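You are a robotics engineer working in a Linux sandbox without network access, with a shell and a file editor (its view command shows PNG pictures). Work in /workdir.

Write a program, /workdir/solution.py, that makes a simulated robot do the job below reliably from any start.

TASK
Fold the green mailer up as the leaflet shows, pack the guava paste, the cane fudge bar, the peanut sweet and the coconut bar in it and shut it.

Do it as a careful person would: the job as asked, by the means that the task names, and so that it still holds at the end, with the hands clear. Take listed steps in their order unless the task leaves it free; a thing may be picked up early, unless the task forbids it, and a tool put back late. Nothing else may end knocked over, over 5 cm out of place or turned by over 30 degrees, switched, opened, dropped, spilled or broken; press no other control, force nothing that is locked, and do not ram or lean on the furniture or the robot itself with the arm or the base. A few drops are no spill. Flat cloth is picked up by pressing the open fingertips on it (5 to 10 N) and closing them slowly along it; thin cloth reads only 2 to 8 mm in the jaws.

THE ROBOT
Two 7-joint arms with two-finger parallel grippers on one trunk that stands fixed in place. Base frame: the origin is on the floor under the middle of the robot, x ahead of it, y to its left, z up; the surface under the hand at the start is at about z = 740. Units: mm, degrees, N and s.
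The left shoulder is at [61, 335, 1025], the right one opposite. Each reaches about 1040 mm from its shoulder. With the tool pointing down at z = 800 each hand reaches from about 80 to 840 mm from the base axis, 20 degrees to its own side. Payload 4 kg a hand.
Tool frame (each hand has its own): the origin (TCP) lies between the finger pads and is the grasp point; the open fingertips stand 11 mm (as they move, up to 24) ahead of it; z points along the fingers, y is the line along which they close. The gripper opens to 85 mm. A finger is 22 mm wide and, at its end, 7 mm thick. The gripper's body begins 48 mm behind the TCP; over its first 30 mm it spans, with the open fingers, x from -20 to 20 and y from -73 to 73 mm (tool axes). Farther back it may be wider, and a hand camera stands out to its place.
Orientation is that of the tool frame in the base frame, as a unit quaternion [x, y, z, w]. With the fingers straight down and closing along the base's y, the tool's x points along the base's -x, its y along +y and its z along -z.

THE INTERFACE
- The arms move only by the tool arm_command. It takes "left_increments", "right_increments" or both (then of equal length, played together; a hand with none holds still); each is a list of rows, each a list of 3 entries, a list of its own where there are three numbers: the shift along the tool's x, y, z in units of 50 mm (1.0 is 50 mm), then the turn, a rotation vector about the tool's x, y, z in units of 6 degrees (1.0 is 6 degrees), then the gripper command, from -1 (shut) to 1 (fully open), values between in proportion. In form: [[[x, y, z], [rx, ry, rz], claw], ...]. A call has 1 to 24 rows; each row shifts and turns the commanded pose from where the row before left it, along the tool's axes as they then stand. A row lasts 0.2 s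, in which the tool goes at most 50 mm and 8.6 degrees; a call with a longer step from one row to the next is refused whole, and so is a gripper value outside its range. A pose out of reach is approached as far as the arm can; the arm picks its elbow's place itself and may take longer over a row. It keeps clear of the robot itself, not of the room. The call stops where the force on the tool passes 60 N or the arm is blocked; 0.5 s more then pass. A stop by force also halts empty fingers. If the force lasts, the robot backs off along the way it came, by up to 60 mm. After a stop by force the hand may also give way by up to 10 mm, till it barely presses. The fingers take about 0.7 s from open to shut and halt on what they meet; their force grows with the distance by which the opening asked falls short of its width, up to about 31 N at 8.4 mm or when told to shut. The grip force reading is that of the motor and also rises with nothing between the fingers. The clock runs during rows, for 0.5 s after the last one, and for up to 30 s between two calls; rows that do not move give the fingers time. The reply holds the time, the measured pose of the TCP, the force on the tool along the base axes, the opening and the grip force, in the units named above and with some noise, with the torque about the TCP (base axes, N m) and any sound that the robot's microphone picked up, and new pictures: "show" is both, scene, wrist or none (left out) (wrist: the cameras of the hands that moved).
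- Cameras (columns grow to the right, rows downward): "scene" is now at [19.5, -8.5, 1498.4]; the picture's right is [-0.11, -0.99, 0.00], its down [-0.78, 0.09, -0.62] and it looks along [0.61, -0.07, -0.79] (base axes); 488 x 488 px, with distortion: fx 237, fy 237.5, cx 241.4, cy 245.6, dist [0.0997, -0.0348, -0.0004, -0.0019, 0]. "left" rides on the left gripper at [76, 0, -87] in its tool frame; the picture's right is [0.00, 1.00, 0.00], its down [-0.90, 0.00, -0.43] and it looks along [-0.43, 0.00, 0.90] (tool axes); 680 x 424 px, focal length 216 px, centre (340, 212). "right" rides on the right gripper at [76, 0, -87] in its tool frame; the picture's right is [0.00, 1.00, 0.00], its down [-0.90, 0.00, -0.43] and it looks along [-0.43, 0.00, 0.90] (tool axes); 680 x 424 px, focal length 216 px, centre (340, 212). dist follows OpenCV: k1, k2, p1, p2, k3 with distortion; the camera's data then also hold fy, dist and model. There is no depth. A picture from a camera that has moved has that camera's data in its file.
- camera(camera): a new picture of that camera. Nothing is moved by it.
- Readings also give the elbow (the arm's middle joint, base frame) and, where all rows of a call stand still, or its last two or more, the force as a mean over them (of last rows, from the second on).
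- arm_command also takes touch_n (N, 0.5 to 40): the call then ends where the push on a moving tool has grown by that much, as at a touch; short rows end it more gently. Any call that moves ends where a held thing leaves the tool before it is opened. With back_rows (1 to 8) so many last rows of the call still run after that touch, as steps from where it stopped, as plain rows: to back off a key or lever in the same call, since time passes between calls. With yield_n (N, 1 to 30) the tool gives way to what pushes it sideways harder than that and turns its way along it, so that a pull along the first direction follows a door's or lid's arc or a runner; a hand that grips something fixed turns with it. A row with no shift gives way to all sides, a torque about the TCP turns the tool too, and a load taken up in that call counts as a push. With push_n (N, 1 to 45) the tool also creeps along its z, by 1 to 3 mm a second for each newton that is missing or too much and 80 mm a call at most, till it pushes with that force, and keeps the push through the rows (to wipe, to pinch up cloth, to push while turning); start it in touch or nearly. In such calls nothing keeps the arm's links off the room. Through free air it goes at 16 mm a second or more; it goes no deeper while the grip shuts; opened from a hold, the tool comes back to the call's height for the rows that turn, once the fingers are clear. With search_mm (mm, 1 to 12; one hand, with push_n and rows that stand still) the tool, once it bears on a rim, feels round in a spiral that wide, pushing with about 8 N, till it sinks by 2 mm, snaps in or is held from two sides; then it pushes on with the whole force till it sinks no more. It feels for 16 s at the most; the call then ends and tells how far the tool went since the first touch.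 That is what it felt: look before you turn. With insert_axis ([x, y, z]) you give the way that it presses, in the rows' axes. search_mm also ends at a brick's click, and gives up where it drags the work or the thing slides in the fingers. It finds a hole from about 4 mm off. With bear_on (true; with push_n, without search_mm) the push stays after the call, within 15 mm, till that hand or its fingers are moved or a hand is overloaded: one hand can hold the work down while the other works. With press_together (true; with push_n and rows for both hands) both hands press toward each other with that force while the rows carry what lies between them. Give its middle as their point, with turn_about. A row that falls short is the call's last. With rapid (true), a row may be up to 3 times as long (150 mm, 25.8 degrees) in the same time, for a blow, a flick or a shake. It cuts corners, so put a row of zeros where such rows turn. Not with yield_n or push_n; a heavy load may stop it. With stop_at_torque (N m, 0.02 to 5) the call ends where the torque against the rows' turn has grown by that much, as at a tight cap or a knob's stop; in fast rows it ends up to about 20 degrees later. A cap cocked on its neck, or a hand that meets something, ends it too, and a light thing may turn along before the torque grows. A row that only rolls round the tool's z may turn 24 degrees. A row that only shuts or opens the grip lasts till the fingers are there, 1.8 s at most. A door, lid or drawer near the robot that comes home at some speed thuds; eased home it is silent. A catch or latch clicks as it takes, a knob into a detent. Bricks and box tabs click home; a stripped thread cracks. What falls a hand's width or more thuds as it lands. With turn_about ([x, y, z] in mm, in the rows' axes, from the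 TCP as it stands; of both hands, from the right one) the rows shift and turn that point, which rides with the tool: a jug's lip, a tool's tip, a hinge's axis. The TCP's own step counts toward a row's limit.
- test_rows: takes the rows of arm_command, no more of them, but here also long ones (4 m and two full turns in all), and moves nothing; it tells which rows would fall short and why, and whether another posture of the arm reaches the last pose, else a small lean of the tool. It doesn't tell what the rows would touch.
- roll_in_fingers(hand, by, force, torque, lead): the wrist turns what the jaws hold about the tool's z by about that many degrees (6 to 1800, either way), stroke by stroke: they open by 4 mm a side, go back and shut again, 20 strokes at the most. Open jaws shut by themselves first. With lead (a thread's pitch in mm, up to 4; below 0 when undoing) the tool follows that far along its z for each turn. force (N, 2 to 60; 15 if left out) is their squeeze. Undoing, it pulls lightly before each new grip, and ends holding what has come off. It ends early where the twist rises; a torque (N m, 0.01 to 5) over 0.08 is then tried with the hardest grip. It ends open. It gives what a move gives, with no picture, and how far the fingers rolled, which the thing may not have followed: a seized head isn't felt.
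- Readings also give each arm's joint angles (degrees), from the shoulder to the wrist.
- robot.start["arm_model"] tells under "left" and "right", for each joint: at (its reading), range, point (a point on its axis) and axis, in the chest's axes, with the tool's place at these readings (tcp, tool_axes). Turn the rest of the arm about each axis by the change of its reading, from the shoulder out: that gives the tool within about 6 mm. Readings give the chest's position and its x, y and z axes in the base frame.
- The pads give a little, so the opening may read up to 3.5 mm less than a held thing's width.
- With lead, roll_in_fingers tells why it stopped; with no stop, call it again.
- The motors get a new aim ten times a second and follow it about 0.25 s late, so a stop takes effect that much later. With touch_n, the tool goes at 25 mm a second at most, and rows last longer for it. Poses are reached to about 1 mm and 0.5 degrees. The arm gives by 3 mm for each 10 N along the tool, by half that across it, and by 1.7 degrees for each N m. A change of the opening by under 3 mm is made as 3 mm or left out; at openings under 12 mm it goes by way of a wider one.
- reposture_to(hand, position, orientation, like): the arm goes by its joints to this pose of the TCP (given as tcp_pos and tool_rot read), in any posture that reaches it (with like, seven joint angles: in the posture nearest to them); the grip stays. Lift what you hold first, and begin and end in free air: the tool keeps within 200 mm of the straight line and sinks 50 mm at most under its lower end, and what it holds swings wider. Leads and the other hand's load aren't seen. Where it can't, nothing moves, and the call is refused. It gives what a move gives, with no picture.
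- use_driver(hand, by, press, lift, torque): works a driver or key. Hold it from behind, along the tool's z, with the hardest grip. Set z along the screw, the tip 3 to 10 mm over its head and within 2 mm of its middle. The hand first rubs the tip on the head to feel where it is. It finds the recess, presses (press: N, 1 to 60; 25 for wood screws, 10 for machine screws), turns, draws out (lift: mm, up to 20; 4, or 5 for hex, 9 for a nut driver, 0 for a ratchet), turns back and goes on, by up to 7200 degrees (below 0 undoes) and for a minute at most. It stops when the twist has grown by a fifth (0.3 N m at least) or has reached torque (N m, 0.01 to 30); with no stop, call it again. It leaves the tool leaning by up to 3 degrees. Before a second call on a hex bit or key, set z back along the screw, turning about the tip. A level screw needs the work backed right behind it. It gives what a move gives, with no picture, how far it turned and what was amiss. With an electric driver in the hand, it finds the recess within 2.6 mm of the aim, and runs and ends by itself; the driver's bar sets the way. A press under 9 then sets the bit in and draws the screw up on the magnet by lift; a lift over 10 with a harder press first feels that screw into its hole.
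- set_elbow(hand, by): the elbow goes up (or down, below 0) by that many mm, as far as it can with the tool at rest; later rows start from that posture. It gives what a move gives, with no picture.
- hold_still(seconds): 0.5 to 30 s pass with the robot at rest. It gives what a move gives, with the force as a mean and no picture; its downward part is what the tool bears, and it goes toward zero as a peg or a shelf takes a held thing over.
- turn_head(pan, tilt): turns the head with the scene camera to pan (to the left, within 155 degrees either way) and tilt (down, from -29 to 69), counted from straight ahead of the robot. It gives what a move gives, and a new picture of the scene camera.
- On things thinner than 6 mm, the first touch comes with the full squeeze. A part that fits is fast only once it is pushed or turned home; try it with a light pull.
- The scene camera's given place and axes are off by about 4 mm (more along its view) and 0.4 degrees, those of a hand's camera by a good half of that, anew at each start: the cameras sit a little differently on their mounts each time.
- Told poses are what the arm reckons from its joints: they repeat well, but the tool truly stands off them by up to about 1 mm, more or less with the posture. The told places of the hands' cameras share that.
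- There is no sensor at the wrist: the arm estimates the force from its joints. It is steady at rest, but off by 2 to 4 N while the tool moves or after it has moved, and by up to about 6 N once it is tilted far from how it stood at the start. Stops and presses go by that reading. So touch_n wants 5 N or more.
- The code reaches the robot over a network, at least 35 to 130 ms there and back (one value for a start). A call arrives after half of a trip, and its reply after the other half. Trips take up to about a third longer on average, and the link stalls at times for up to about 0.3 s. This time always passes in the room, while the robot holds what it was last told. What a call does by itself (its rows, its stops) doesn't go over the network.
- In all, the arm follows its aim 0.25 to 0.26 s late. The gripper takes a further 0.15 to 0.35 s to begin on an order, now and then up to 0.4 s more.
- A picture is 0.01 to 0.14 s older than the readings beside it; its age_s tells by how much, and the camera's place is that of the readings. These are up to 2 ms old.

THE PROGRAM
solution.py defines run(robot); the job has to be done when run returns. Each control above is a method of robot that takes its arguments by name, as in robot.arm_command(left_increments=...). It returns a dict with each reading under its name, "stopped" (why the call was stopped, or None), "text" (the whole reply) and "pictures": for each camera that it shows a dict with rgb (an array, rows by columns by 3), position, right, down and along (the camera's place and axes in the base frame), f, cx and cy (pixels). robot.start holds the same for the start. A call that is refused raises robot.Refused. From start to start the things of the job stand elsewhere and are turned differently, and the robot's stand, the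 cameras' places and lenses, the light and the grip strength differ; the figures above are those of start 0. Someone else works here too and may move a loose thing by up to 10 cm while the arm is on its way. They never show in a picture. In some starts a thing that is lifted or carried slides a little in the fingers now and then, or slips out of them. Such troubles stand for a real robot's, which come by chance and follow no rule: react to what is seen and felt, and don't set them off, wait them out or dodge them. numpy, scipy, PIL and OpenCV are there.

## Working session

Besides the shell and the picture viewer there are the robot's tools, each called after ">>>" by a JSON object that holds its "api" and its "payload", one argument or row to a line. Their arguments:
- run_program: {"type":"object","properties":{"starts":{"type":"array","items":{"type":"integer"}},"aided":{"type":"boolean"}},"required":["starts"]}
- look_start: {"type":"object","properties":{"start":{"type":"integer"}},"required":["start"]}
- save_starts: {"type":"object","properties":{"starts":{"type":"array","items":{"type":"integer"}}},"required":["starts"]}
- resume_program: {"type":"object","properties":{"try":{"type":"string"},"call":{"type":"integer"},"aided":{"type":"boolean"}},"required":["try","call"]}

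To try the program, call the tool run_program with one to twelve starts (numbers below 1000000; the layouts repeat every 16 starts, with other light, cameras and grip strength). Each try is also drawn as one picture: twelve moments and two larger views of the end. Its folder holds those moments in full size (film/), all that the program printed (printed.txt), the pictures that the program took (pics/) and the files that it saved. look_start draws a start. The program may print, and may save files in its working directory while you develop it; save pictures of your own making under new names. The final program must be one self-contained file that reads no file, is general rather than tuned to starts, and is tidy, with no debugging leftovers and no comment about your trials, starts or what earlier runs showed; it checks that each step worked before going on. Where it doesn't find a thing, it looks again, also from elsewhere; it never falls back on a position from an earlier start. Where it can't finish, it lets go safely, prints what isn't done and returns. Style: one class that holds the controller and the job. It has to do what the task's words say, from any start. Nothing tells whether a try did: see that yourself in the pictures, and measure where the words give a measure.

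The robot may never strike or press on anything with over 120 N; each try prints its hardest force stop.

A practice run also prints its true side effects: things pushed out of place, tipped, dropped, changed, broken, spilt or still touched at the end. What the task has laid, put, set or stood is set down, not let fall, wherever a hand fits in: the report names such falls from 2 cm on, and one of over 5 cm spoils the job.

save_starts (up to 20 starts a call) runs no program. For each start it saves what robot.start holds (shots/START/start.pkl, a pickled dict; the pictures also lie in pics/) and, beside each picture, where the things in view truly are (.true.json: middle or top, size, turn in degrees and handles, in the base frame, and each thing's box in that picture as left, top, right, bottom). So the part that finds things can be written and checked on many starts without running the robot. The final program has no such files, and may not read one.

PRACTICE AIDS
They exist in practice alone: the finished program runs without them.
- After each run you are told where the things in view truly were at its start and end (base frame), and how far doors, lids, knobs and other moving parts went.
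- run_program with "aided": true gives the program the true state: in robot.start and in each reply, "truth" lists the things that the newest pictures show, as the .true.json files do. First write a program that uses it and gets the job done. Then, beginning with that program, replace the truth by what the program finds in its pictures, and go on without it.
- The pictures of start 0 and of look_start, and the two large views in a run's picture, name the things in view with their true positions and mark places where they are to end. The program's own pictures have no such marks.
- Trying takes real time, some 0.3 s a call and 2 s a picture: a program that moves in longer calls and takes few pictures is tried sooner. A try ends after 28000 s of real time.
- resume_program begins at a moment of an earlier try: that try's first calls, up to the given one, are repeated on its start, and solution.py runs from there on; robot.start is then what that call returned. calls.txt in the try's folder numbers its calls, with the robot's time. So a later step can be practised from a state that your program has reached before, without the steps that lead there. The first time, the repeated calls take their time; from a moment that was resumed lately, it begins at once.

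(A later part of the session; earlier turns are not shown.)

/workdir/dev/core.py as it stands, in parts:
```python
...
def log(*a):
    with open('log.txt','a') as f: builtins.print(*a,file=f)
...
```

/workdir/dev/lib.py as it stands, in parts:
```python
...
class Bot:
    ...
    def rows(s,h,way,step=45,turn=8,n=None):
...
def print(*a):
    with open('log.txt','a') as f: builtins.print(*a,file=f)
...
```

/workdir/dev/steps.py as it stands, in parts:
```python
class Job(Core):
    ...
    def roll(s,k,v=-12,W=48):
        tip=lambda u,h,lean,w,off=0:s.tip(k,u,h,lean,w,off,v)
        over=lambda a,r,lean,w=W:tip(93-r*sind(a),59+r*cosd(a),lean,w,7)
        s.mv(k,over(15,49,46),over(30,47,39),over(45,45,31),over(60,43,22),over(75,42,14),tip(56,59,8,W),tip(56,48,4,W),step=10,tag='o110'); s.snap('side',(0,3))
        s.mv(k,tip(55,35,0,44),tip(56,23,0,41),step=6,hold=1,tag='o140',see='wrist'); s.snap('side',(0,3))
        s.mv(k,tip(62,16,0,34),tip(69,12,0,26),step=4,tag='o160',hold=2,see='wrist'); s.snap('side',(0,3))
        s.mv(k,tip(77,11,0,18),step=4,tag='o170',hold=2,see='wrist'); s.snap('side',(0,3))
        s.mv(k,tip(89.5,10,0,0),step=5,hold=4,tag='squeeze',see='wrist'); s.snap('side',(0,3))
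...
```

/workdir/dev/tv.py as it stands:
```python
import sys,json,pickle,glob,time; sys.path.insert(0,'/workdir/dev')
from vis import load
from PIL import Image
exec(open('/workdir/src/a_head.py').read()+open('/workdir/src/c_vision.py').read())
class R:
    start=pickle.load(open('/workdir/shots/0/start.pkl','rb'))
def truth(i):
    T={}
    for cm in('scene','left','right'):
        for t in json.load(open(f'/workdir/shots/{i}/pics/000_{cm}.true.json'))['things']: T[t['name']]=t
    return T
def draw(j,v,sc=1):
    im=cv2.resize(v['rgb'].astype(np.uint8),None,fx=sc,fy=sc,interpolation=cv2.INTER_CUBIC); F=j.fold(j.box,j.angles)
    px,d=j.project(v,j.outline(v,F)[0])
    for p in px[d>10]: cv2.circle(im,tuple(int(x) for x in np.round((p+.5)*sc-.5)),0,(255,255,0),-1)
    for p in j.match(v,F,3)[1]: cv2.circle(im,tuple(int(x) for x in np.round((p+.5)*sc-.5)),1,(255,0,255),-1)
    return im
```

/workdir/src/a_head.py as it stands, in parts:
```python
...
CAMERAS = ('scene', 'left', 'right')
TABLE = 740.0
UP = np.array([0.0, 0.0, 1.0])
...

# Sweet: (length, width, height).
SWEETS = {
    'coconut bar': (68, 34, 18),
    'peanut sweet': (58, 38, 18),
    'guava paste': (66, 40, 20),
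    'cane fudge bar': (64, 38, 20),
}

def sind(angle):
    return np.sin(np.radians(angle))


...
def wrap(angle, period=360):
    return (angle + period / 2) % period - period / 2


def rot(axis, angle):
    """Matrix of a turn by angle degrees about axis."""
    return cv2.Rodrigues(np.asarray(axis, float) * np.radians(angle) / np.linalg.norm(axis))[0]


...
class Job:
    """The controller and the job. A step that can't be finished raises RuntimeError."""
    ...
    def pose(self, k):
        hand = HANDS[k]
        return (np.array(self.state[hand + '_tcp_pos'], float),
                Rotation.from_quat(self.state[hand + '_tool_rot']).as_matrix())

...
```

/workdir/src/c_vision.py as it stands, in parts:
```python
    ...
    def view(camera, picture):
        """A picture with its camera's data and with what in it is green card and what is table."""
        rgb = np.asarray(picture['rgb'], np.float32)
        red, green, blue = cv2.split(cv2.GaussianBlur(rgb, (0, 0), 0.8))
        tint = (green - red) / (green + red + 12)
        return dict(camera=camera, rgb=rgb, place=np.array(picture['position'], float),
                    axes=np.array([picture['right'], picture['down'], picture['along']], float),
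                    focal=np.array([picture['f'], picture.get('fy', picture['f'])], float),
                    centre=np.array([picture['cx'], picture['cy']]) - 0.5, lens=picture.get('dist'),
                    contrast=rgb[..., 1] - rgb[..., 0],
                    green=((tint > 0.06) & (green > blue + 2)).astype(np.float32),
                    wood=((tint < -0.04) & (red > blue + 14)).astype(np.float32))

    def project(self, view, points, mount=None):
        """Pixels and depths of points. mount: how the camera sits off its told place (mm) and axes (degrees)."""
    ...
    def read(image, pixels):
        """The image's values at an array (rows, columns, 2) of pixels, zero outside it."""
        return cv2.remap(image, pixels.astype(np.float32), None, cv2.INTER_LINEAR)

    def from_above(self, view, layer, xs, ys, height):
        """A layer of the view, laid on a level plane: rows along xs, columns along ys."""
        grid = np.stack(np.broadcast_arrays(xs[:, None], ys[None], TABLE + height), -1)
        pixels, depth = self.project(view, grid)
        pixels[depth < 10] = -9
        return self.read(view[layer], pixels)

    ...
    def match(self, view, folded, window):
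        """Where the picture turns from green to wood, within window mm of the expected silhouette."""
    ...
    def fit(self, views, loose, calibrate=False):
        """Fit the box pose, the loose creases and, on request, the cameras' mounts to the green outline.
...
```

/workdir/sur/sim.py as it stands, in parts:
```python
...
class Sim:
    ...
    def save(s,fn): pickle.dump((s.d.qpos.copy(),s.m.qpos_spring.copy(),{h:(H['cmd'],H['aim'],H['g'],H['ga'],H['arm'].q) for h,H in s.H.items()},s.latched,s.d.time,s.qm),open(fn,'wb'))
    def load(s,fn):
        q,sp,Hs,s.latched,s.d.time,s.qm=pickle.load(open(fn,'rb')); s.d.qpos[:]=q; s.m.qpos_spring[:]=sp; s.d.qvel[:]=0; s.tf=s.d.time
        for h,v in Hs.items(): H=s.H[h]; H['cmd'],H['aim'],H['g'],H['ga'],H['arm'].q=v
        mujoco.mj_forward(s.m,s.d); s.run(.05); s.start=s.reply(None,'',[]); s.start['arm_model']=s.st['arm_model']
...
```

View /workdir/tmp/m.png

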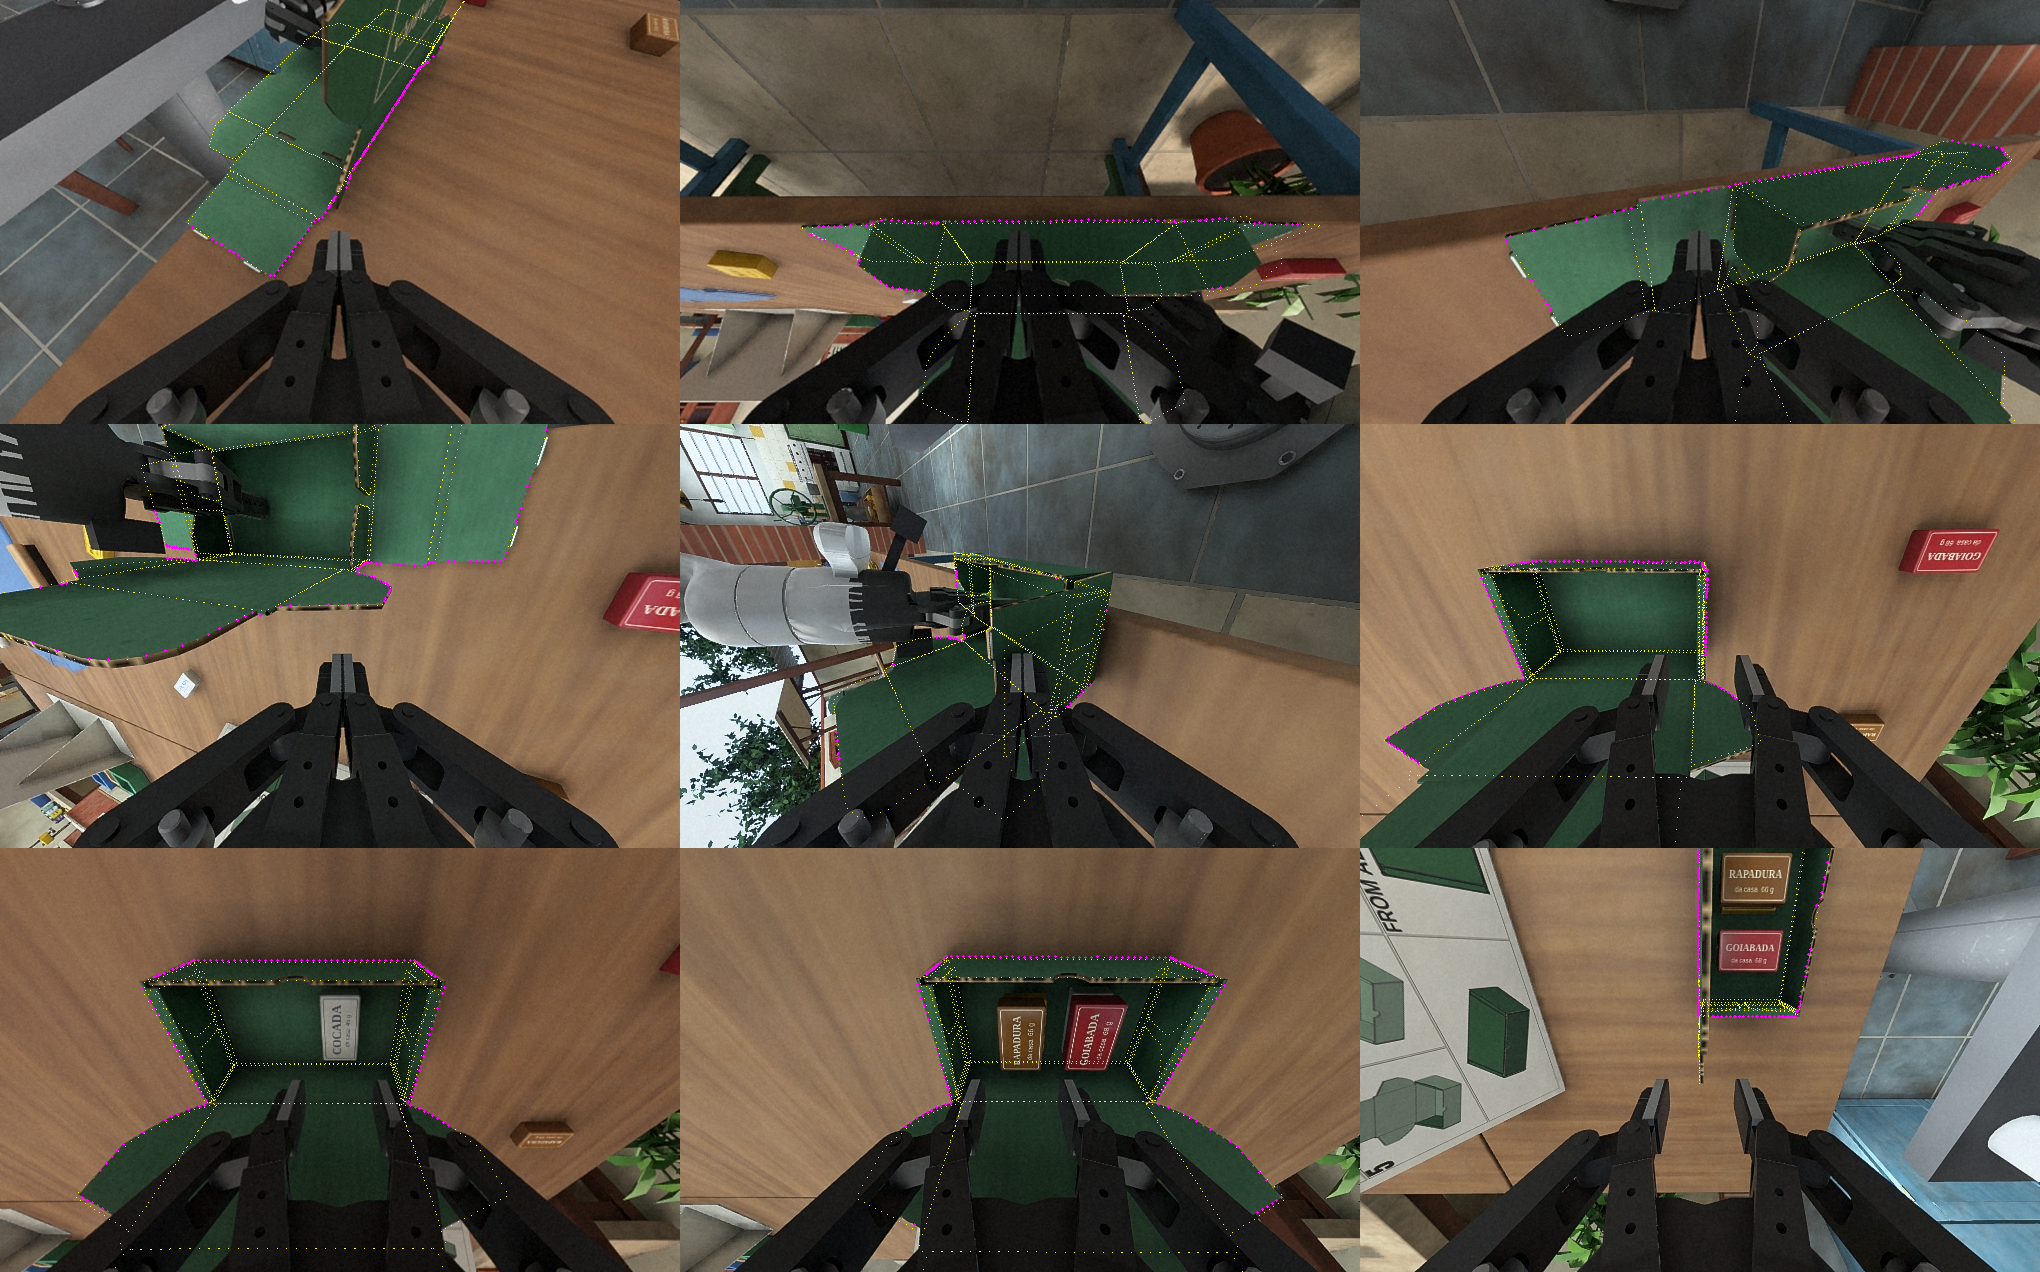

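```bash
cd /workdir; cat > tmp/t4.py <<'E'
exec(open('/workdir/dev/tv.py').read())
A={}
for i in range(16):
    T=truth(i); b=T['green mailer']
    for n,t in T.items():
        if n.startswith('green mailer ') and 'centre' in t:
            A.setdefault(n,[]).append(np.r_[(rot(UP,b['yaw']).T@(np.array(t['centre'])-b['centre']))[:2],t.get('size',[0,0,0])])
for n,v in A.items(): print(n,len(v),np.round(np.mean(v,0),1))
print(b)
for off in(0,.5):
  E=[]
  for i in range(16):
    j=Job(R); V=[j.view(c,load(f'shots/{i}/pics/000_{c}.png')) for c in CAMERAS]; t=truth(i)['green mailer']
    for v in V: v['centre']+=off
    j.box=np.array([*t['centre'][:2],t['yaw']]); j.fit(V,[],True); j.fit(V,[],True)
    E.append(np.r_[j.box[:2]-t['centre'][:2],j.mount['left'],j.mount['right'],j.mount['scene']])
  np.set_printoptions(suppress=True,linewidth=200); print(np.round(np.mean(E,0),2)); print(np.round(np.std(E,0),2))
E
python3 tmp/t4.py
```

```text
green mailer tuck flap 3 [ -1.2 242.1   0.    0.    0. ]
green mailer left lid wing 6 [-103.6  165.1    0.     0.     0. ]
green mailer lid 4 [ -0.5 164.5   0.    0.    0. ]
green mailer left front ear 15 [-113.7  -81.7    0.     0.     0. ]
green mailer left back ear 10 [-113.7   81.3    0.     0.     0. ]
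green mailer back wall 7 [-0.1 83.1  0.   0.   0. ]
green mailer front wall 12 [ -0.1 -82.9   0.    0.    0. ]
green mailer right lid wing 7 [103.3 165.3   0.    0.    0. ]
green mailer left wall top 14 [-1.55e+02 -1.00e-01  0.00e+00  0.00e+00  0.00e+00]
green mailer left inner wall 13 [-186.6   -0.2    0.     0.     0. ]
green mailer right inner wall 11 [186.5  -0.2   0.    0.    0. ]
green mailer right wall top 12 [154.9  -0.2   0.    0.    0. ]
green mailer right outer wall 12 [ 1.223e+02 -1.000e-01  0.000e+00  0.000e+00  0.000e+00]
green mailer right back ear 9 [113.6  81.5   0.    0.    0. ]
green mailer left outer wall 12 [-1.225e+02  1.000e-01  0.000e+00  0.000e+00  0.000e+00]
green mailer right front ear 13 [113.5 -81.7   0.    0.    0. ]
{'name': 'green mailer', 'centre': [541.0, 6.0, 741.0], 'size': [186.0, 108.0, 3.0], 'yaw': -79.0, 'tilt': 0, 'foot_top_z': [740.0, 743.0], 'box': [408, 137, 520, 214]}
[-1.53 -0.09 -1.35 -1.05  2.04 -0.03  0.1   0.02  1.6  -1.06  1.62  0.02  0.03  0.06  0.69  0.53  2.4  -0.03  0.04 -0.01]
[1.51 1.34 0.81 1.26 1.65 0.17 0.12 0.12 0.91 1.3  2.71 0.13 0.11 0.09 1.31 1.5  2.51 0.19 0.22 0.24]
[-1.91 -0.78 -1.24 -0.62  1.54 -0.05  0.13  0.02  1.73 -0.95  1.37 -0.04  0.04  0.06  1.41  1.16  2.4  -0.14  0.16 -0.01]
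[1.48 1.31 0.82 1.23 1.64 0.16 0.12 0.12 0.92 1.32 2.71 0.13 0.12 0.09 1.33 1.52 2.42 0.19 0.22 0.23]
```

```bash
cd /workdir; cat > tmp/t5.py <<'E'
exec(open('/workdir/dev/tv.py').read())
np.set_printoptions(suppress=True,linewidth=200)
for name in SWEETS:
  F=[]; acc=[]
  for i in range(16):
    j=Job(R); t=truth(i)[name]; L,W,H=SWEETS[name]
    for cam in('scene','left' if t['centre'][1]>0 else 'right'):
        v=j.view(cam,load(f'shots/{i}/pics/000_{cam}.png'))
        a,b=np.meshgrid(np.arange(-L/2+6,L/2-6),np.arange(-W/2+6,W/2-6)); P=np.stack([a,b,0*a],-1)@rot(UP,t['yaw']).T+[*t['centre'][:2],740+H]
        c=j.read(v['rgb'],j.project(v,P)[0]).reshape(-1,3)
        if np.percentile(c.max(1),10)<60: continue
        g=j.from_above(v,'rgb',t['centre'][0]+np.arange(-100,100,4.),t['centre'][1]+np.arange(-100,100,4.),0); w=j.from_above(v,'wood',t['centre'][0]+np.arange(-100,100,4.),t['centre'][1]+np.arange(-100,100,4.),0)
        d=np.log(c+10).mean(0)-np.median(np.log(g[w>.5]+10),0); F.append([d[0]-d[1],d[1]-d[2],d[1]])
  F=np.array(F); print(name,len(F),*np.round(np.percentile(F,[0,10,50,90,100],axis=0).T,2))
W=[]
for i in range(16):
    for cam in CAMERAS:
        v=j.view(cam,load(f'shots/{i}/pics/000_{cam}.png')); g=j.from_above(v,'rgb',np.arange(480,800,4.),np.arange(-450,380,4.),0).reshape(-1,3); g=g[g.max(1)>60]; r,gr,b=g.T; t=(gr-r)/(gr+r+12)
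        W.append([*np.percentile(t[t<0],[50,95]),*np.percentile((r-b)[t<0],[5,50]),*np.percentile(t[t>0.02],[20,50]),np.percentile((gr-b)[t>0.02],20)])
print(np.round(np.percentile(W,[0,10,50,90,100],axis=0),2))
E
python3 tmp/t5.py
```

```text
coconut bar 29 [-0.28 -0.28 -0.26 -0.23 -0.17] [-0.3  -0.27 -0.24 -0.23 -0.19] [0.27 0.35 0.6  0.69 0.7 ]
peanut sweet 29 [-0.22 -0.2  -0.12 -0.08 -0.06] [-0.08  0.03  0.32  0.45  0.97] [0.   0.3  0.45 0.53 0.55]
guava paste 29 [0.29 0.31 0.37 0.48 0.54] [-0.36 -0.35 -0.33 -0.28 -0.25] [-0.35 -0.27 -0.1  -0.05 -0.03]
cane fudge bar 28 [-0.05 -0.04 -0.02  0.03  0.03] [-0.11 -0.08 -0.03  0.09  0.14] [0.05 0.06 0.16 0.22 0.26]
[[-0.16 -0.12  5.27 49.31  0.16  0.17 23.77]
 [-0.15 -0.1  40.43 58.19  0.17  0.18 25.97]
 [-0.13 -0.08 47.92 68.59  0.18  0.2  30.27]
 [-0.11 -0.06 56.22 85.15  0.21  0.22 39.23]
 [-0.09 -0.03 63.75 93.85  0.21  0.23 46.85]]
```

```bash
cd /workdir; python3 - <<'E'
s=open('src/a_head.py').read()
a=s.index("# Sweet: (length"); b=s.index("def sind")
s=s[:a]+'''# Sweet: (length, width, height, colour of its top against the table as log red/green and log green/blue,
# whether its wrapper is dark with a light frame and title).
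SWEETS = {
    'coconut bar': (68, 34, 18, (-0.26, -0.24), False),
    'peanut sweet': (58, 38, 18, (-0.13, 0.2), False),
    'guava paste': (66, 40, 20, (0.37, -0.33), True),
    'cane fudge bar': (64, 38, 20, (-0.02, -0.02), True),
}


'''+s[b:]
open('src/a_head.py','w').write(s)
E
cat > src/d_vision2.py <<'E'
    # ---------------------------------------------------------------- finding the sweets and the table's edge

    @staticmethod
    def wrapper(name, a, b, blur):
        """Lightness of a sweet's top and of a margin round it at (a, b), and which points count."""
        length, width, _, _, printed = SWEETS[name]
        within = lambda distance: 0.5 - 0.5 * np.tanh(distance / blur)
        beyond = np.maximum(np.abs(a) - length / 2, np.abs(b) - width / 2)
        if not printed:
            return within(beyond), beyond < 7
        title = within(np.maximum(np.abs(a) - 24, np.abs(b - 3) - 3))
        note = within(np.maximum(np.abs(a) - 17, np.abs(b + 9) - 1.5))
        return 1.5 * (within(beyond + 1.2) - within(beyond + 2.8)) + 0.5 * title + 0.3 * note, beyond < 2.5

    def spot(self, view, name, centre, span, floor=0.0):
        """The likeliest pose (x, y, yaw) of a sweet within span of centre, and how well it matches (0 to 1)."""
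        length, width, height, colour, _ = SWEETS[name]
        xs, ys = (c + np.arange(-s - 46, s + 47, 2.0) for c, s in zip(centre, span))
        top = np.log(self.from_above(view, 'rgb', xs, ys, floor + height) + 10)
        table = np.median(np.log(view['rgb'][::4, ::4][view['wood'][::4, ::4] > 0] + 10), 0) if view['wood'].any() else 0
        tint = np.minimum((top - table) @ [[1, 0], [-1, 1], [0, -1]], [0.5, 0.3]).astype(np.float32)
        gaps = {other: np.linalg.norm(cv2.blur(tint, (13, 13)) - SWEETS[other][3], axis=2) for other in SWEETS}
        fitting = (gaps[name] <= np.min(list(gaps.values()), 0)) & (gaps[name] < 0.25)
        fitting &= cv2.erode(top.max(2), np.ones((13, 13))) > np.log(45)
        light = top[..., 1] * fitting.any()
        grid = np.stack(np.meshgrid(*[np.arange(-46, 47, 2.0)] * 2, indexing='ij'), -1)
        best = (0.0, centre[0], centre[1], 0.0)
        for yaw in range(0, 360 if SWEETS[name][4] else 180, 10):
            model, used = self.wrapper(name, *np.moveaxis(grid @ rot(UP, yaw)[:2, :2], -1, 0), 2.2)
            model = used * (model - model[used].mean())
            mean, square, product = (cv2.filter2D(image, -1, kernel.astype(np.float32)) for image, kernel in
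                                     ((light, used / used.sum()), (light ** 2, used / used.sum()), (light, model)))
            score = fitting * product / np.sqrt((square - mean ** 2 + 0.05 ** 2) * used.sum() * np.sum(model ** 2))
            i, j = np.unravel_index(np.argmax(score[23:-23, 23:-23]), (len(xs) - 46, len(ys) - 46))
            best = max(best, (float(score[i + 23, j + 23]), xs[i + 23], ys[j + 23], yaw))

        grid = np.stack(np.meshgrid(np.arange(-41, 41.1), np.arange(-27, 27.1), [0]), -1)[:, :, 0]
        scale = self.project(view, np.array([*best[1:3], TABLE + floor + height]))[1] / view['focal'][0]
        model, used = self.wrapper(name, grid[..., 0], grid[..., 1], max(1.0, scale))
        model = model[used] - model[used].mean()

        def mismatch(x):
            points = grid @ rot(UP, x[2]).T + [x[0], x[1], TABLE + floor + height]
            seen = np.log(self.read(view['rgb'], self.project(view, points)[0])[..., 1][used] + 10)
            return -(seen @ model) / np.sqrt((seen.var() + 0.05 ** 2) * len(model) * (model @ model))

        start = np.array(best[1:], float)
        found = minimize(mismatch, start, method='Nelder-Mead',
                         options=dict(initial_simplex=start + np.vstack([np.zeros(3), np.diag([1.5, 1.5, 4])]), xatol=0.1))
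        return found.x, min(best[0], -found.fun)

    def find_edge(self, views):
        """The table's front edge as x at y = 0 and its slope dx/dy, or None."""
        xs, ys = np.arange(300.0, 600), np.arange(-320.0, 321, 8)
        points = []
        for view in views:
            rgb = cv2.blur(self.from_above(view, 'rgb', xs, ys, 0), (1, 3))
            redness = (rgb[..., 0] - rgb[..., 2]) * (rgb[..., 0] > rgb[..., 1])
            wood = cv2.blur(self.from_above(view, 'wood', xs, ys, 0), (1, 25))
            shown = self.from_above({**view, 'all': np.ones_like(view['wood'])}, 'all', xs, ys, 0) > 0.99
            bare = cv2.dilate(self.from_above(view, 'green', xs, ys, 0), np.ones((15, 1))) == 0
            step = (np.roll(redness, -3, 0) - np.roll(redness, 3, 0)) * (np.roll(wood, -16, 0) > 0.9) * np.roll(shown, 6, 0) * bare
            step[:8] = step[-30:] = 0
            step = cv2.GaussianBlur(step, (1, 7), 0)
            points += [(xs[step[:, j].argmax()], y) for j, y in enumerate(ys) if step[:, j].max() > 15]
        if len(points) < 20:
            return None
        x, y = np.array(points).T
        near = max((np.abs(x - x0 - slope * y) < 2.5 for slope in np.arange(-0.15, 0.15, 0.01) for x0 in xs[::2]), key=np.sum)
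        return np.polyfit(y[near], x[near], 1)[::-1] if near.sum() >= 20 else None

E
sed -i "s#open('/workdir/src/c_vision.py').read())#open('/workdir/src/c_vision.py').read()+open('/workdir/src/d_vision2.py').read())#" dev/tv.py
cat > tmp/t6.py <<'E'
exec(open('/workdir/dev/tv.py').read())
np.set_printoptions(suppress=True,linewidth=200)
for i in range(16):
    j=Job(R); V={c:j.view(c,load(f'shots/{i}/pics/000_{c}.png')) for c in CAMERAS}; T=truth(i); o=[]; t0=time.time()
    for name in SWEETS:
        t=T[name]; own='left' if t['centre'][1]>0 else 'right'
        p,s=j.spot(V[own],name,(660,0),(220,500)); p2,s2=j.spot(V['left' if own=='right' else 'right'],name,(660,-np.sign(t['centre'][1])*250),(220,250))
        o.append(f"{name[:4]} {p[0]-t['centre'][0]:4.0f} {p[1]-t['centre'][1]:4.0f} {wrap(p[2]-t['yaw'],180):3.0f} {s:.2f}/{s2:.2f}")
    e=[j.find_edge([V[c]]) for c in CAMERAS]
    print(f'{i:2}',' | '.join(o),*[None if x is None else f'{x[0]:.0f}:{x[1]*57.3:.1f}' for x in e],round(time.time()-t0,1))
E
python3 tmp/t6.py
```

```text
 0 coco    2   -1   1 0.79/0.56 | pean  230  385 -81 0.46/0.57 | guav    2   -0  -0 0.50/0.00 | cane  -67  141  14 0.46/0.32 406:0.1 412:-0.1 410:0.0 4.9
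 1 coco   -2    1  -0 0.92/0.64 | pean   -1    1  -1 0.90/0.48 | guav    5   -5   0 0.51/0.00 | cane    6   -5  -1 0.46/0.27 None 412:0.1 410:-0.2 4.7
 2 coco   -2    4  -0 0.89/0.56 | pean   -3    1  -1 0.89/0.55 | guav    2   -0   0 0.56/0.00 | cane -230 -146 -85 0.33/0.29 None 411:0.1 412:0.0 4.8
 3 coco    0    1   0 0.92/0.57 | pean    2    1   1 0.86/0.44 | guav   -2   -0   1 0.42/0.00 | cane   -3   -1   0 0.42/0.21 None 408:-0.2 410:0.1 4.9
 4 coco   -2    2  -0 0.95/0.58 | pean   -5    1  -0 0.94/0.45 | guav   -4    0   0 0.47/0.00 | cane  -14  -18  -0 0.36/0.26 None 404:0.1 408:0.0 4.8
 5 coco    0   -2   0 0.79/0.58 | pean  331  490 -61 0.59/0.30 | guav    3   -1  -0 0.57/0.00 | cane -152  210  11 0.40/0.31 None 411:0.1 408:-0.0 4.6
 6 coco   -2   -2  -0 0.92/0.61 | pean   -6   -1   0 0.82/0.57 | guav    1    0  -0 0.59/0.00 | cane    3   -0  -1 0.59/0.30 None 411:-0.1 408:0.0 4.6
 7 coco    3    0   1 0.95/0.52 | pean    3    0  -0 0.93/0.33 | guav   -1    2  -0 0.68/0.00 | cane -163   -5 -74 0.45/0.22 None 405:0.0 410:0.2 4.6
 8 coco   -1    0   0 0.87/0.57 | pean   -5  553 -68 0.52/0.00 | guav    2    1   1 0.48/0.00 | cane    1    2  -0 0.32/0.30 402:0.7 411:-0.3 408:0.0 4.6
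 9 coco    5    3 -27 0.69/0.60 | pean    1    0  -0 0.92/0.56 | guav   -0   -1  -0 0.42/0.00 | cane  197   42 -90 0.37/0.22 None 410:0.3 412:0.0 4.7
10 coco   -2   -2  -0 0.94/0.59 | pean   -0   -1   0 0.94/0.44 | guav   -3   -0   1 0.51/0.00 | cane   -5   -1   0 0.43/0.25 None 407:0.0 410:-0.0 4.8
11 coco    6    1  -0 0.94/0.47 | pean    4    0   1 0.87/0.37 | guav   -4   -1   0 0.49/0.00 | cane   -3   -2   0 0.51/0.22 467:0.1 457:-0.0 463:0.1 4.8
12 coco    3   -3  -0 0.90/0.59 | pean   24   12 -61 0.58/0.60 | guav    4    4  -0 0.49/0.00 | cane    5   37   0 0.30/0.30 408:-0.0 411:0.1 415:0.2 4.7
13 coco    4   -1  -0 0.94/0.59 | pean    5    0   1 0.92/0.59 | guav    2   -1   0 0.49/0.00 | cane    2   -1   0 0.45/0.32 None 412:0.0 413:0.1 4.9
14 coco    1   -3   1 0.87/0.47 | pean  119  640 -70 0.54/0.48 | guav  -98 -353  43 0.00/0.00 | cane   -0   -0   1 0.44/0.25 None 456:-0.0 458:0.1 5.0
15 coco   -3   -7   0 0.93/0.56 | pean   -1   -6   0 0.85/0.56 | guav    1   -0  -0 0.59/0.00 | cane -215   85  24 0.37/0.28 None 409:0.1 405:0.1 5.2
```

```bash
cd /workdir; cat > tmp/t7.py <<'E'
exec(open('/workdir/dev/tv.py').read())
np.set_printoptions(suppress=True,linewidth=200); rows=[]
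j=Job(R)
for name,f in(('guava paste','196_left'),('cane fudge bar','209_left'),('guava paste','197_left'),('cane fudge bar','210_left')):
    v=j.view('left',load(f'runs/023_start10/pics/{f}.png')); t=truth(10)[name]; p,s=j.spot(v,name,t['centre'][:2],(20,20)); print(name,p,s,t['centre'],t['yaw'])
    a,b=np.meshgrid(np.arange(-41,41,.2),np.arange(27,-27,-.2)); P=np.stack([a,b,0*a],-1)@rot(UP,p[2]).T+[*p[:2],760]
    im=j.read(v['rgb'],j.project(v,P)[0]); m=j.wrapper(name,a,b,.6)[0]
    rows.append(np.vstack([im,np.clip(im*.6+m[...,None]*[0,90,160],0,255)]))
Image.fromarray(np.hstack(rows).astype(np.uint8)).save('tmp/m.png')
for i in(0,5,8,14,12,1):
    t=truth(i)['peanut sweet']; v=j.view('right',load(f'shots/{i}/pics/000_right.png'))
    top=j.from_above(v,'rgb',t['centre'][0]+np.arange(-12,12.),t['centre'][1]+np.arange(-12,12.),18).reshape(-1,3).mean(0); tab=np.median(v['rgb'][v['wood']>0],0)
    print(i,top.round(),tab,((np.log(top+10)-np.log(tab+10))@[[1,0],[-1,1],[0,-1]]).round(2))
E
python3 tmp/t7.py
```

```text
guava paste [521.14276481 336.01608513 271.20949618] 0.43554568747258715 [524.0, 336.0, 750.0] -89.0
cane fudge bar [778.39362034 304.32011742 198.58821025] 0.1040220646348313 [772.0, 323.0, 750.0] -90.0
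guava paste [523.34187301 334.11589834 270.92633701] 0.4771873104542519 [524.0, 336.0, 750.0] -89.0
cane fudge bar [790.48273528 320.25429915  90.03253979] 0.3155652151569075 [772.0, 323.0, 750.0] -90.0
0 [250. 248. 212.] [200. 158. 120.] [-0.22 -0.1 ]
5 [245. 241. 189.] [170. 133. 100.] [-0.21 -0.03]
8 [246. 239. 194.] [211. 163. 118.] [-0.22 -0.1 ]
14 [215. 219. 172.] [160. 130. 101.] [-0.21 -0.  ]
12 [104.  90.  51.] [144. 105.  76.] [-0.16  0.21]
1 [211. 176.  89.] [134. 100.  73.] [-0.1   0.35]
```

View /workdir/tmp/m.png

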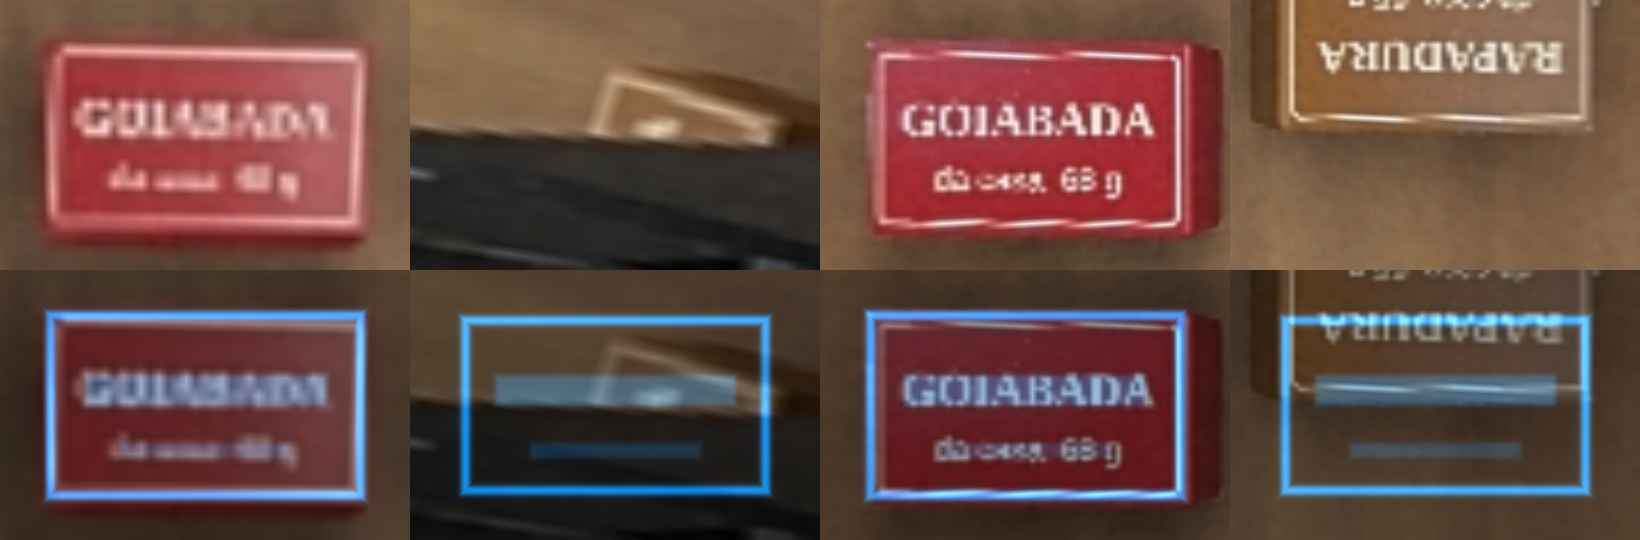

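```bash
cd /workdir; python3 - <<'E'
s=open('src/a_head.py').read()
a=s.index("# Sweet: (length"); b=s.index("def sind")
s=s[:a]+'''# Sweet: length, width, height, whether its wrapper is dark with light print, and the ranges of its top's
# redness (log r/g) and yellowness (log gg/rb) against the table's.
SWEETS = {
    'coconut bar': (68, 34, 18, False, (-0.45, -0.13), (-0.15, 0.08)),
    'peanut sweet': (58, 38, 18, False, (-0.35, -0.04), (0.07, 3.0)),
    'guava paste': (66, 40, 20, True, (0.15, 3.0), (-3.0, -0.3)),
    'cane fudge bar': (64, 38, 20, True, (-0.14, 0.15), (-0.22, 0.35)),
}


'''+s[b:]
open('src/a_head.py','w').write(s)
s=open('src/d_vision2.py').read()
a=s.index("    @staticmethod\n    def wrapper"); b=s.index("    def find_edge")
s=s[:a]+'''    @staticmethod
    def wrapper(name, points, blur):
        """The light parts of a sweet's top at points in its own plane, less their mean, and which points count."""
        length, width, _, printed = SWEETS[name][:4]
        a, b = points[..., 0], points[..., 1]

        def block(half_length, half_width, offset=0.0):
            return 0.5 - 0.5 * np.tanh(np.maximum(np.abs(a) - half_length, np.abs(b - offset) - half_width) / blur)

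        model, used = block(length / 2, width / 2), block(length / 2 + 7, width / 2 + 7) > 0.5
        if printed:
            model = (block(length / 2 - 2.2, width / 2 - 2.2) - block(length / 2 - 3.4, width / 2 - 3.4)
                     + 0.55 * block(25, 3.3, 3) + 0.4 * block(19, 2, -9.3))
            used = block(length / 2 + 1, width / 2 + 1) > 0.5
        return used * (model - model[used].mean()), used

    def spot(self, view, name, centre, span, floor=0.0):
        """The likeliest pose (x, y, yaw) of a sweet within span of centre, and how well it matches (0 to 1)."""
        _, _, height, printed, *ranges = SWEETS[name]

        def plan(centre, span, step):
            """The level of the sweet's top seen from above: its places, log colours and light parts."""
            xs, ys = (c + np.arange(-s, s + 0.1, step) for c, s in zip(centre, span))
            top = np.log(self.from_above(view, 'rgb', xs, ys, floor + height) + 10)
            light = cv2.GaussianBlur(top[..., 1], (0, 0), 1 / step)
            disc = cv2.getStructuringElement(cv2.MORPH_ELLIPSE, (int(14 / step) | 1,) * 2)
            return xs, ys, top, cv2.morphologyEx(light, cv2.MORPH_TOPHAT, disc) if printed else light

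        xs, ys, top, light = plan(centre, np.add(span, 46), 2.0)
        wood = view['rgb'][::4, ::4][view['wood'][::4, ::4] > 0]
        tint = (cv2.blur(top, (13, 13)) - np.log(np.median(wood, 0) + 10)) @ [[1, -1], [-1, 2], [0, -1]] if len(wood) else top[..., :2]
        fitting = cv2.erode(top.max(2), np.ones((13, 13))) > np.log(45)
        for values, (low, high) in zip(np.moveaxis(tint, -1, 0), ranges):
            fitting &= (low < values) & (values < high)
        grid = np.stack(np.meshgrid(*[np.arange(-46, 47, 2.0)] * 2, indexing='ij'), -1)
        noise = 0.03 if printed else 0.06
        best = (0.0, centre[0], centre[1], 0.0)
        for yaw in range(0, 360 if printed else 180, 10):
            model, used = self.wrapper(name, grid @ rot(UP, yaw)[:2, :2], 2.0)
            mean, square, product = (cv2.filter2D(image, -1, kernel.astype(np.float32)) for image, kernel in
                                     ((light, used / used.sum()), (light ** 2, used / used.sum()), (light, model)))
            score = fitting * product / np.sqrt((square - mean ** 2 + noise ** 2) * used.sum() * np.sum(model ** 2))
            i, j = np.unravel_index(np.argmax(score[23:-23, 23:-23]), (len(xs) - 46, len(ys) - 46))
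            best = max(best, (float(score[i + 23, j + 23]), xs[i + 23], ys[j + 23], yaw))
        if best[0] < 0.2:
            return np.array(best[1:]), 0.0

        light = plan(best[1:3], (60, 60), 1.0)[3]
        grid = np.stack(np.meshgrid(np.arange(-41, 41.1), np.arange(-27, 27.1)), -1)
        model, used = self.wrapper(name, grid, 1.6)

        def mismatch(x):
            seen = self.read(light, (grid @ rot(UP, best[3] + x[2])[:2, :2].T + x[:2] + 60)[..., ::-1])[used]
            return -(seen @ model[used]) / np.sqrt((seen.var() + noise ** 2) * len(seen) * np.sum(model ** 2))

        found = minimize(mismatch, np.zeros(3), method='Nelder-Mead',
                         options=dict(initial_simplex=np.vstack([np.zeros(3), np.diag([1.5, 1.5, 4])]), xatol=0.1))
        return best[1:] + found.x, -found.fun

'''+s[b:]
open('src/d_vision2.py','w').write(s)
E
python3 tmp/t6.py | cut -c1-128
```

```text
 0 coco    3   -1   1 0.82/0.58 | pean    2   -2  -0 0.85/0.62 | guav    1   -1  -0 0.82/0.00 | cane  -52  200  14 0.66/0.35 406
 1 coco   -2    0  -1 0.96/0.64 | pean   -0    1  -1 0.93/0.50 | guav    4   -5  -0 0.82/0.00 | cane    6   -5  -1 0.84/0.38 Non
 2 coco   -2    4  -0 0.93/0.57 | pean   -3    1  -0 0.92/0.59 | guav    1   -0   0 0.76/0.00 | cane -253   69 -22 0.49/0.50 Non
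 3 coco    1    1   0 0.94/0.58 | pean    2    1   1 0.88/0.48 | guav   -4   -0   1 0.81/0.00 | cane   -3   -1  -0 0.84/0.50 Non
 4 coco   -2    2  -0 0.96/0.57 | pean   -5    1  -0 0.93/0.43 | guav   -4   -0   0 0.85/0.00 | cane   -7    0   1 0.76/0.49 Non
 5 coco    0   -1  -0 0.81/0.58 | pean   -2   -4   0 0.91/0.47 | guav    2   -2  -0 0.79/0.00 | cane    1   -2  -1 0.76/0.45 Non
 6 coco   -2   -2  -0 0.96/0.62 | pean   -6   -1   0 0.83/0.71 | guav    0    0   0 0.81/0.00 | cane    2   -0  -1 0.87/0.42 Non
 7 coco    3    0   1 0.94/0.53 | pean    3    0  -0 0.95/0.59 | guav   -2    2   0 0.84/0.00 | cane    0    2   0 0.87/0.47 Non
 8 coco   -1    0   0 0.90/0.69 | pean    0   -1   1 0.75/0.64 | guav    1    2   0 0.70/0.00 | cane    1    2  -1 0.74/0.39 402
 9 coco    6    3 -27 0.69/0.61 | pean    1    0   0 0.94/0.57 | guav   -1   -1  -0 0.83/0.00 | cane    0   -1  -0 0.78/0.50 Non
10 coco   -2   -2  -0 0.95/0.59 | pean   -0   -2   0 0.95/0.51 | guav   -3   -0   0 0.86/0.00 | cane   -5   -1   0 0.82/0.41 Non
11 coco    6    1   0 0.95/0.63 | pean    4    0   1 0.92/0.52 | guav   -5   -1   0 0.83/0.00 | cane   -3   -2   1 0.86/0.49 467
12 coco    4   -3  -0 0.95/0.58 | pean   24   12 -61 0.61/0.60 | guav    3    3  -0 0.81/0.00 | cane    4    3   0 0.69/0.55 408
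13 coco    4   -1  -0 0.96/0.60 | pean    5    0   1 0.93/0.64 | guav    2   -1   0 0.89/0.00 | cane    1   -1   0 0.87/0.46 Non
14 coco    2   -3   0 0.91/0.53 | pean   -0   -6   0 0.92/0.52 | guav -103 -356  45 0.00/0.00 | cane   -1   -0   0 0.77/0.43 Non
15 coco   -3   -7   0 0.96/0.57 | pean   -1   -6   1 0.88/0.57 | guav    1   -0  -0 0.86/0.00 | cane    0   -2  -0 0.72/0.57 Non
```

```bash
cd /workdir; python3 - <<'E'
s=open('src/d_vision2.py').read()
s=s.replace("""        noise = 0.03 if""","""        ring = np.abs(np.linalg.norm(grid, axis=2) - 44) < 2.5
        ground = self.from_above({**view, 'ground': view['wood'] + view['green']}, 'ground', xs, ys, floor + height)
        fitting &= cv2.filter2D(ground, -1, (ring / ring.sum()).astype(np.float32)) > 0.72
        noise = 0.03 if""")
open('src/d_vision2.py','w').write(s)
s=open('tmp/t6.py').read().replace('''{s:.2f}/{s2:.2f}")''','''{s:.2f}/{s2:.2f}"+(f' {p2[0]:.0f},{p2[1]:.0f}' if s2>.5 else ''))''').replace(",*[None if x is None else f'{x[0]:.0f}:{x[1]*57.3:.1f}' for x in e],round(time.time()-t0,1)","")
open('tmp/t6.py','w').write(s)
E
python3 tmp/t6.py | cut -c1-168
```

```text
 0 coco    3   -1   1 0.82/0.53 498,416 | pean    2   -2  -0 0.85/0.54 500,413 | guav    1   -1  -0 0.82/0.00 | cane  -52  200  14 0.66/0.38
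 1 coco   -2    0  -1 0.96/0.61 892,10 | pean   -0    1  -1 0.93/0.51 764,79 | guav    4   -5  -0 0.82/0.00 | cane    6   -5  -1 0.84/0.37
 2 coco   -2    4  -0 0.93/0.57 877,147 | pean   -3    1  -0 0.92/0.41 | guav    1   -0   0 0.76/0.00 | cane -253   69 -22 0.49/0.50
 3 coco    1    1   0 0.94/0.58 878,167 | pean    2    1   1 0.88/0.48 | guav   -4   -0   1 0.81/0.00 | cane   -3   -1  -0 0.84/0.50
 4 coco   -2    2  -0 0.96/0.45 | pean   -5    1  -0 0.93/0.46 | guav   -4   -0   0 0.85/0.00 | cane   -7    0   1 0.76/0.49
 5 coco    0   -1  -0 0.81/0.36 | pean   -2   -4   0 0.91/0.43 | guav    2   -2  -0 0.79/0.00 | cane    1   -2  -1 0.76/0.34
 6 coco   -2   -2  -0 0.96/0.62 870,13 | pean   -6   -1   0 0.83/0.71 524,503 | guav    0    0   0 0.81/0.00 | cane    2   -0  -1 0.87/0.49
 7 coco    3    0   1 0.94/0.56 514,416 | pean    3    0  -0 0.95/0.59 512,419 | guav   -2    2   0 0.84/0.00 | cane    0    2   0 0.87/0.47
 8 coco   -1    0   0 0.90/0.00 | pean    0   -1   1 0.75/0.41 | guav    1    2   0 0.70/0.00 | cane    1    2  -1 0.74/0.39
 9 coco   83  211  84 0.56/0.50 717,11 | pean    1    0   0 0.94/0.50 509,495 | guav   -1   -1  -0 0.83/0.00 | cane    0   -1  -0 0.78/0.50
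10 coco   -2   -2  -0 0.95/0.00 | pean   -0   -2   0 0.95/0.51 725,91 | guav   -3   -0   0 0.86/0.00 | cane   -5   -1   0 0.82/0.41
11 coco    6    1   0 0.95/0.29 | pean    4    0   1 0.92/0.52 563,440 | guav   -5   -1   0 0.83/0.00 | cane   -3   -2   1 0.86/0.38
12 coco    4   -3  -0 0.95/0.49 | pean   22   24  26 0.51/0.50 | guav    3    3  -0 0.81/0.00 | cane    4    3   0 0.69/0.55 879,-133
13 coco    4   -1  -0 0.96/0.00 | pean    5    0   1 0.93/0.41 | guav    2   -1   0 0.89/0.00 | cane    1   -1   0 0.87/0.46
14 coco    2   -3   0 0.91/0.53 510,470 | pean   -0   -6   0 0.92/0.45 | guav -103 -356  45 0.00/0.00 | cane   -1   -0   0 0.77/0.38
15 coco   -3   -7   0 0.96/0.42 | pean   -1   -6   1 0.88/0.57 732,477 | guav    1   -0  -0 0.86/0.00 | cane    0   -2  -0 0.72/0.46
```

```bash
cd /workdir; python3 - <<'E'
s=open('src/d_vision2.py').read()
a=s.index("    def spot("); b=s.index("    def find_edge")
s=s[:a]+'''    def tops(self, view, name, centre, span, step, floor):
        """The level of a sweet's top seen from above: its xs and ys, its log colours and its light parts."""
        height, printed = SWEETS[name][2:4]
        xs, ys = (c + np.arange(-s, s + 0.1, step) for c, s in zip(centre, span))
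        top = np.log(self.from_above(view, 'rgb', xs, ys, floor + height) + 10)
        light = cv2.GaussianBlur(top[..., 1], (0, 0), 1 / step)
        disc = cv2.getStructuringElement(cv2.MORPH_ELLIPSE, (int(14 / step) | 1,) * 2)
        return xs, ys, top, cv2.morphologyEx(light, cv2.MORPH_TOPHAT, disc) if printed else light

    def spot(self, view, name, centre, span, floor=0.0):
        """How well (0 to 1) the best match for a sweet within span of centre fits, and its pose (x, y, yaw)."""
        printed, *ranges = SWEETS[name][3:]
        xs, ys, top, light = self.tops(view, name, centre, np.add(span, 46), 2.0, floor)
        fitting = cv2.erode(top.max(2), np.ones((13, 13))) > np.log(45)
        tint = (cv2.blur(top, (13, 13)) - np.log(view['table'] + 10)) @ [[1, -1], [-1, 2], [0, -1]]
        for values, (low, high) in zip(np.moveaxis(tint, -1, 0), ranges):
            fitting &= (low < values) & (values < high)
        grid = np.stack(np.meshgrid(*[np.arange(-46, 47, 2.0)] * 2, indexing='ij'), -1)
        yaws, scores = range(0, 360 if printed else 180, 10), []
        for yaw in yaws:
            model, used = self.wrapper(name, grid @ rot(UP, yaw)[:2, :2], 2.0)
            mean, square, product = (cv2.filter2D(image, -1, kernel.astype(np.float32)) for image, kernel in
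                                     ((light, used / used.sum()), (light ** 2, used / used.sum()), (light, model)))
            scores.append(fitting * product / np.sqrt((square - mean ** 2 + 0.04 ** 2) * used.sum() * np.sum(model ** 2)))
        scores, found = np.array(scores)[:, 23:-23, 23:-23], [(0.0, None)]
        while len(found) < 5 and scores.max() > 0.3:
            turn, i, j = np.unravel_index(np.argmax(scores), scores.shape)
            found.append(self.settle(view, name, np.array([xs[i + 23], ys[j + 23], yaws[turn]]), floor))
            scores[:, max(0, i - 12):i + 13, max(0, j - 12):j + 13] = 0
        return max(found, key=lambda match: match[0])

    def settle(self, view, name, pose, floor):
        """Refine a sweet's pose; its match is that of the worst fitting half of its top."""
        light = self.tops(view, name, pose[:2], (60, 60), 1.0, floor)[3]
        grid = np.stack(np.meshgrid(np.arange(-41, 41.1), np.arange(-27, 27.1)), -1)
        model, used = self.wrapper(name, grid, 1.6)

        def likeness(change, part):
            seen = self.read(light, (grid @ rot(UP, pose[2] + change[2])[:2, :2].T + change[:2] + 60)[..., ::-1])[part]
            return np.mean((seen - seen.mean()) * model[part]) / np.sqrt((seen.var() + 0.04 ** 2) * model[part].var())

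        change = minimize(lambda change: -likeness(change, used), np.zeros(3), method='Nelder-Mead', options=dict(
            initial_simplex=np.vstack([np.zeros(3), np.diag([1.5, 1.5, 4])]), xatol=0.1)).x
        return min(likeness(change, used & (side * grid[..., i] > 0)) for i in (0, 1) for side in (1, -1)), pose + change

'''+s[b:]
open('src/d_vision2.py','w').write(s)
s=open('src/c_vision.py').read()
s=s.replace("""        return dict(camera=camera""","""        wood = (tint < -0.04) & (red > blue + 14)
        return dict(camera=camera""").replace("""wood=((tint < -0.04) & (red > blue + 14)).astype(np.float32))""","""wood=wood.astype(np.float32), table=np.median(rgb[wood] if wood.any() else rgb[0], 0))""")
open('src/c_vision.py','w').write(s)
s=open('tmp/t6.py').read().replace("p,s=j","s,p=j").replace("p2,s2=j","s2,p2=j").replace("        o.append","        p=np.zeros(3) if p is None else p\n        o.append")
open('tmp/t6.py','w').write(s)
E
time python3 tmp/t6.py | cut -c1-168
```

```text
 0 coco    3   -1   1 0.86/0.36 | pean    2   -2  -0 0.85/0.56 760,399 | guav    1   -1  -0 0.77/0.00 | cane    1   -0   0 0.79/0.06
 1 coco   -2    0  -1 0.96/0.57 783,486 | pean   -0    1  -1 0.94/0.47 | guav    4   -4  -0 0.70/0.00 | cane    6   -5  -1 0.67/0.05
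 2 coco   -2    4  -0 0.93/0.38 | pean   -3    1  -0 0.93/0.40 | guav    1   -0   0 0.52/0.00 | cane  -25   67 -13 0.07/0.13
 3 coco    1    1   0 0.95/0.39 | pean    2    1   1 0.89/0.45 | guav   -4   -0   1 0.73/0.00 | cane   -3   -1  -0 0.77/0.01
 4 coco   -2    2  -0 0.97/0.38 | pean   -5    1  -0 0.94/0.43 | guav   -4   -0   0 0.75/0.00 | cane   -7    0   1 0.48/0.01
 5 coco    0   -1  -0 0.78/0.41 | pean   -2   -4   0 0.91/0.35 | guav    2   -2  -0 0.75/0.00 | cane    1   -2  -1 0.55/0.09
 6 coco   -2   -2  -0 0.97/0.41 | pean   -6   -1   0 0.80/0.67 524,503 | guav    0   -0   0 0.67/0.00 | cane    2   -0  -1 0.78/0.11
 7 coco    3    0   1 0.95/0.35 | pean    3    0  -0 0.95/0.49 | guav   -2    2   0 0.79/0.00 | cane    0    2   0 0.75/0.06
 8 coco   -1    0   0 0.91/0.67 519,497 | pean    0   -1   1 0.76/0.54 524,496 | guav    1    2   0 0.51/0.00 | cane    1    2  -1 0.63/0.00
 9 coco    6    4 -27 0.52/0.42 | pean    1    0  -0 0.95/0.45 | guav   -1   -1  -0 0.80/0.00 | cane    0   -1  -0 0.70/0.00
10 coco   -2   -2  -0 0.95/0.40 | pean   -0   -2   0 0.96/0.31 | guav   -3   -0   0 0.85/0.00 | cane   -5   -1   0 0.75/0.09
11 coco    6    1   0 0.95/0.53 781,373 | pean    4   -0   1 0.92/0.42 | guav   -5   -1   0 0.75/0.00 | cane   -3   -2   1 0.79/0.01
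12 coco    4   -3  -0 0.96/0.40 | pean  130  315  74 0.24/0.35 | guav    3    3  -0 0.70/0.00 | cane    4    3   0 0.56/0.07
13 coco    4   -1  -0 0.97/0.40 | pean    5    0   1 0.92/0.57 754,498 | guav    2   -1  -0 0.85/0.00 | cane    1   -1   0 0.80/0.13
14 coco    2   -3   1 0.93/0.43 | pean   -0   -6   0 0.92/0.32 | guav -763 -356  45 0.00/0.00 | cane   -1   -0   0 0.56/0.10
15 coco   -3   -7   0 0.96/0.37 | pean   -1   -6   1 0.88/0.49 | guav    1   -0   0 0.84/0.00 | cane    0   -2  -0 0.54/0.07
real	1m26.113s
user	1m21.023s
sys	0m0.985s
```

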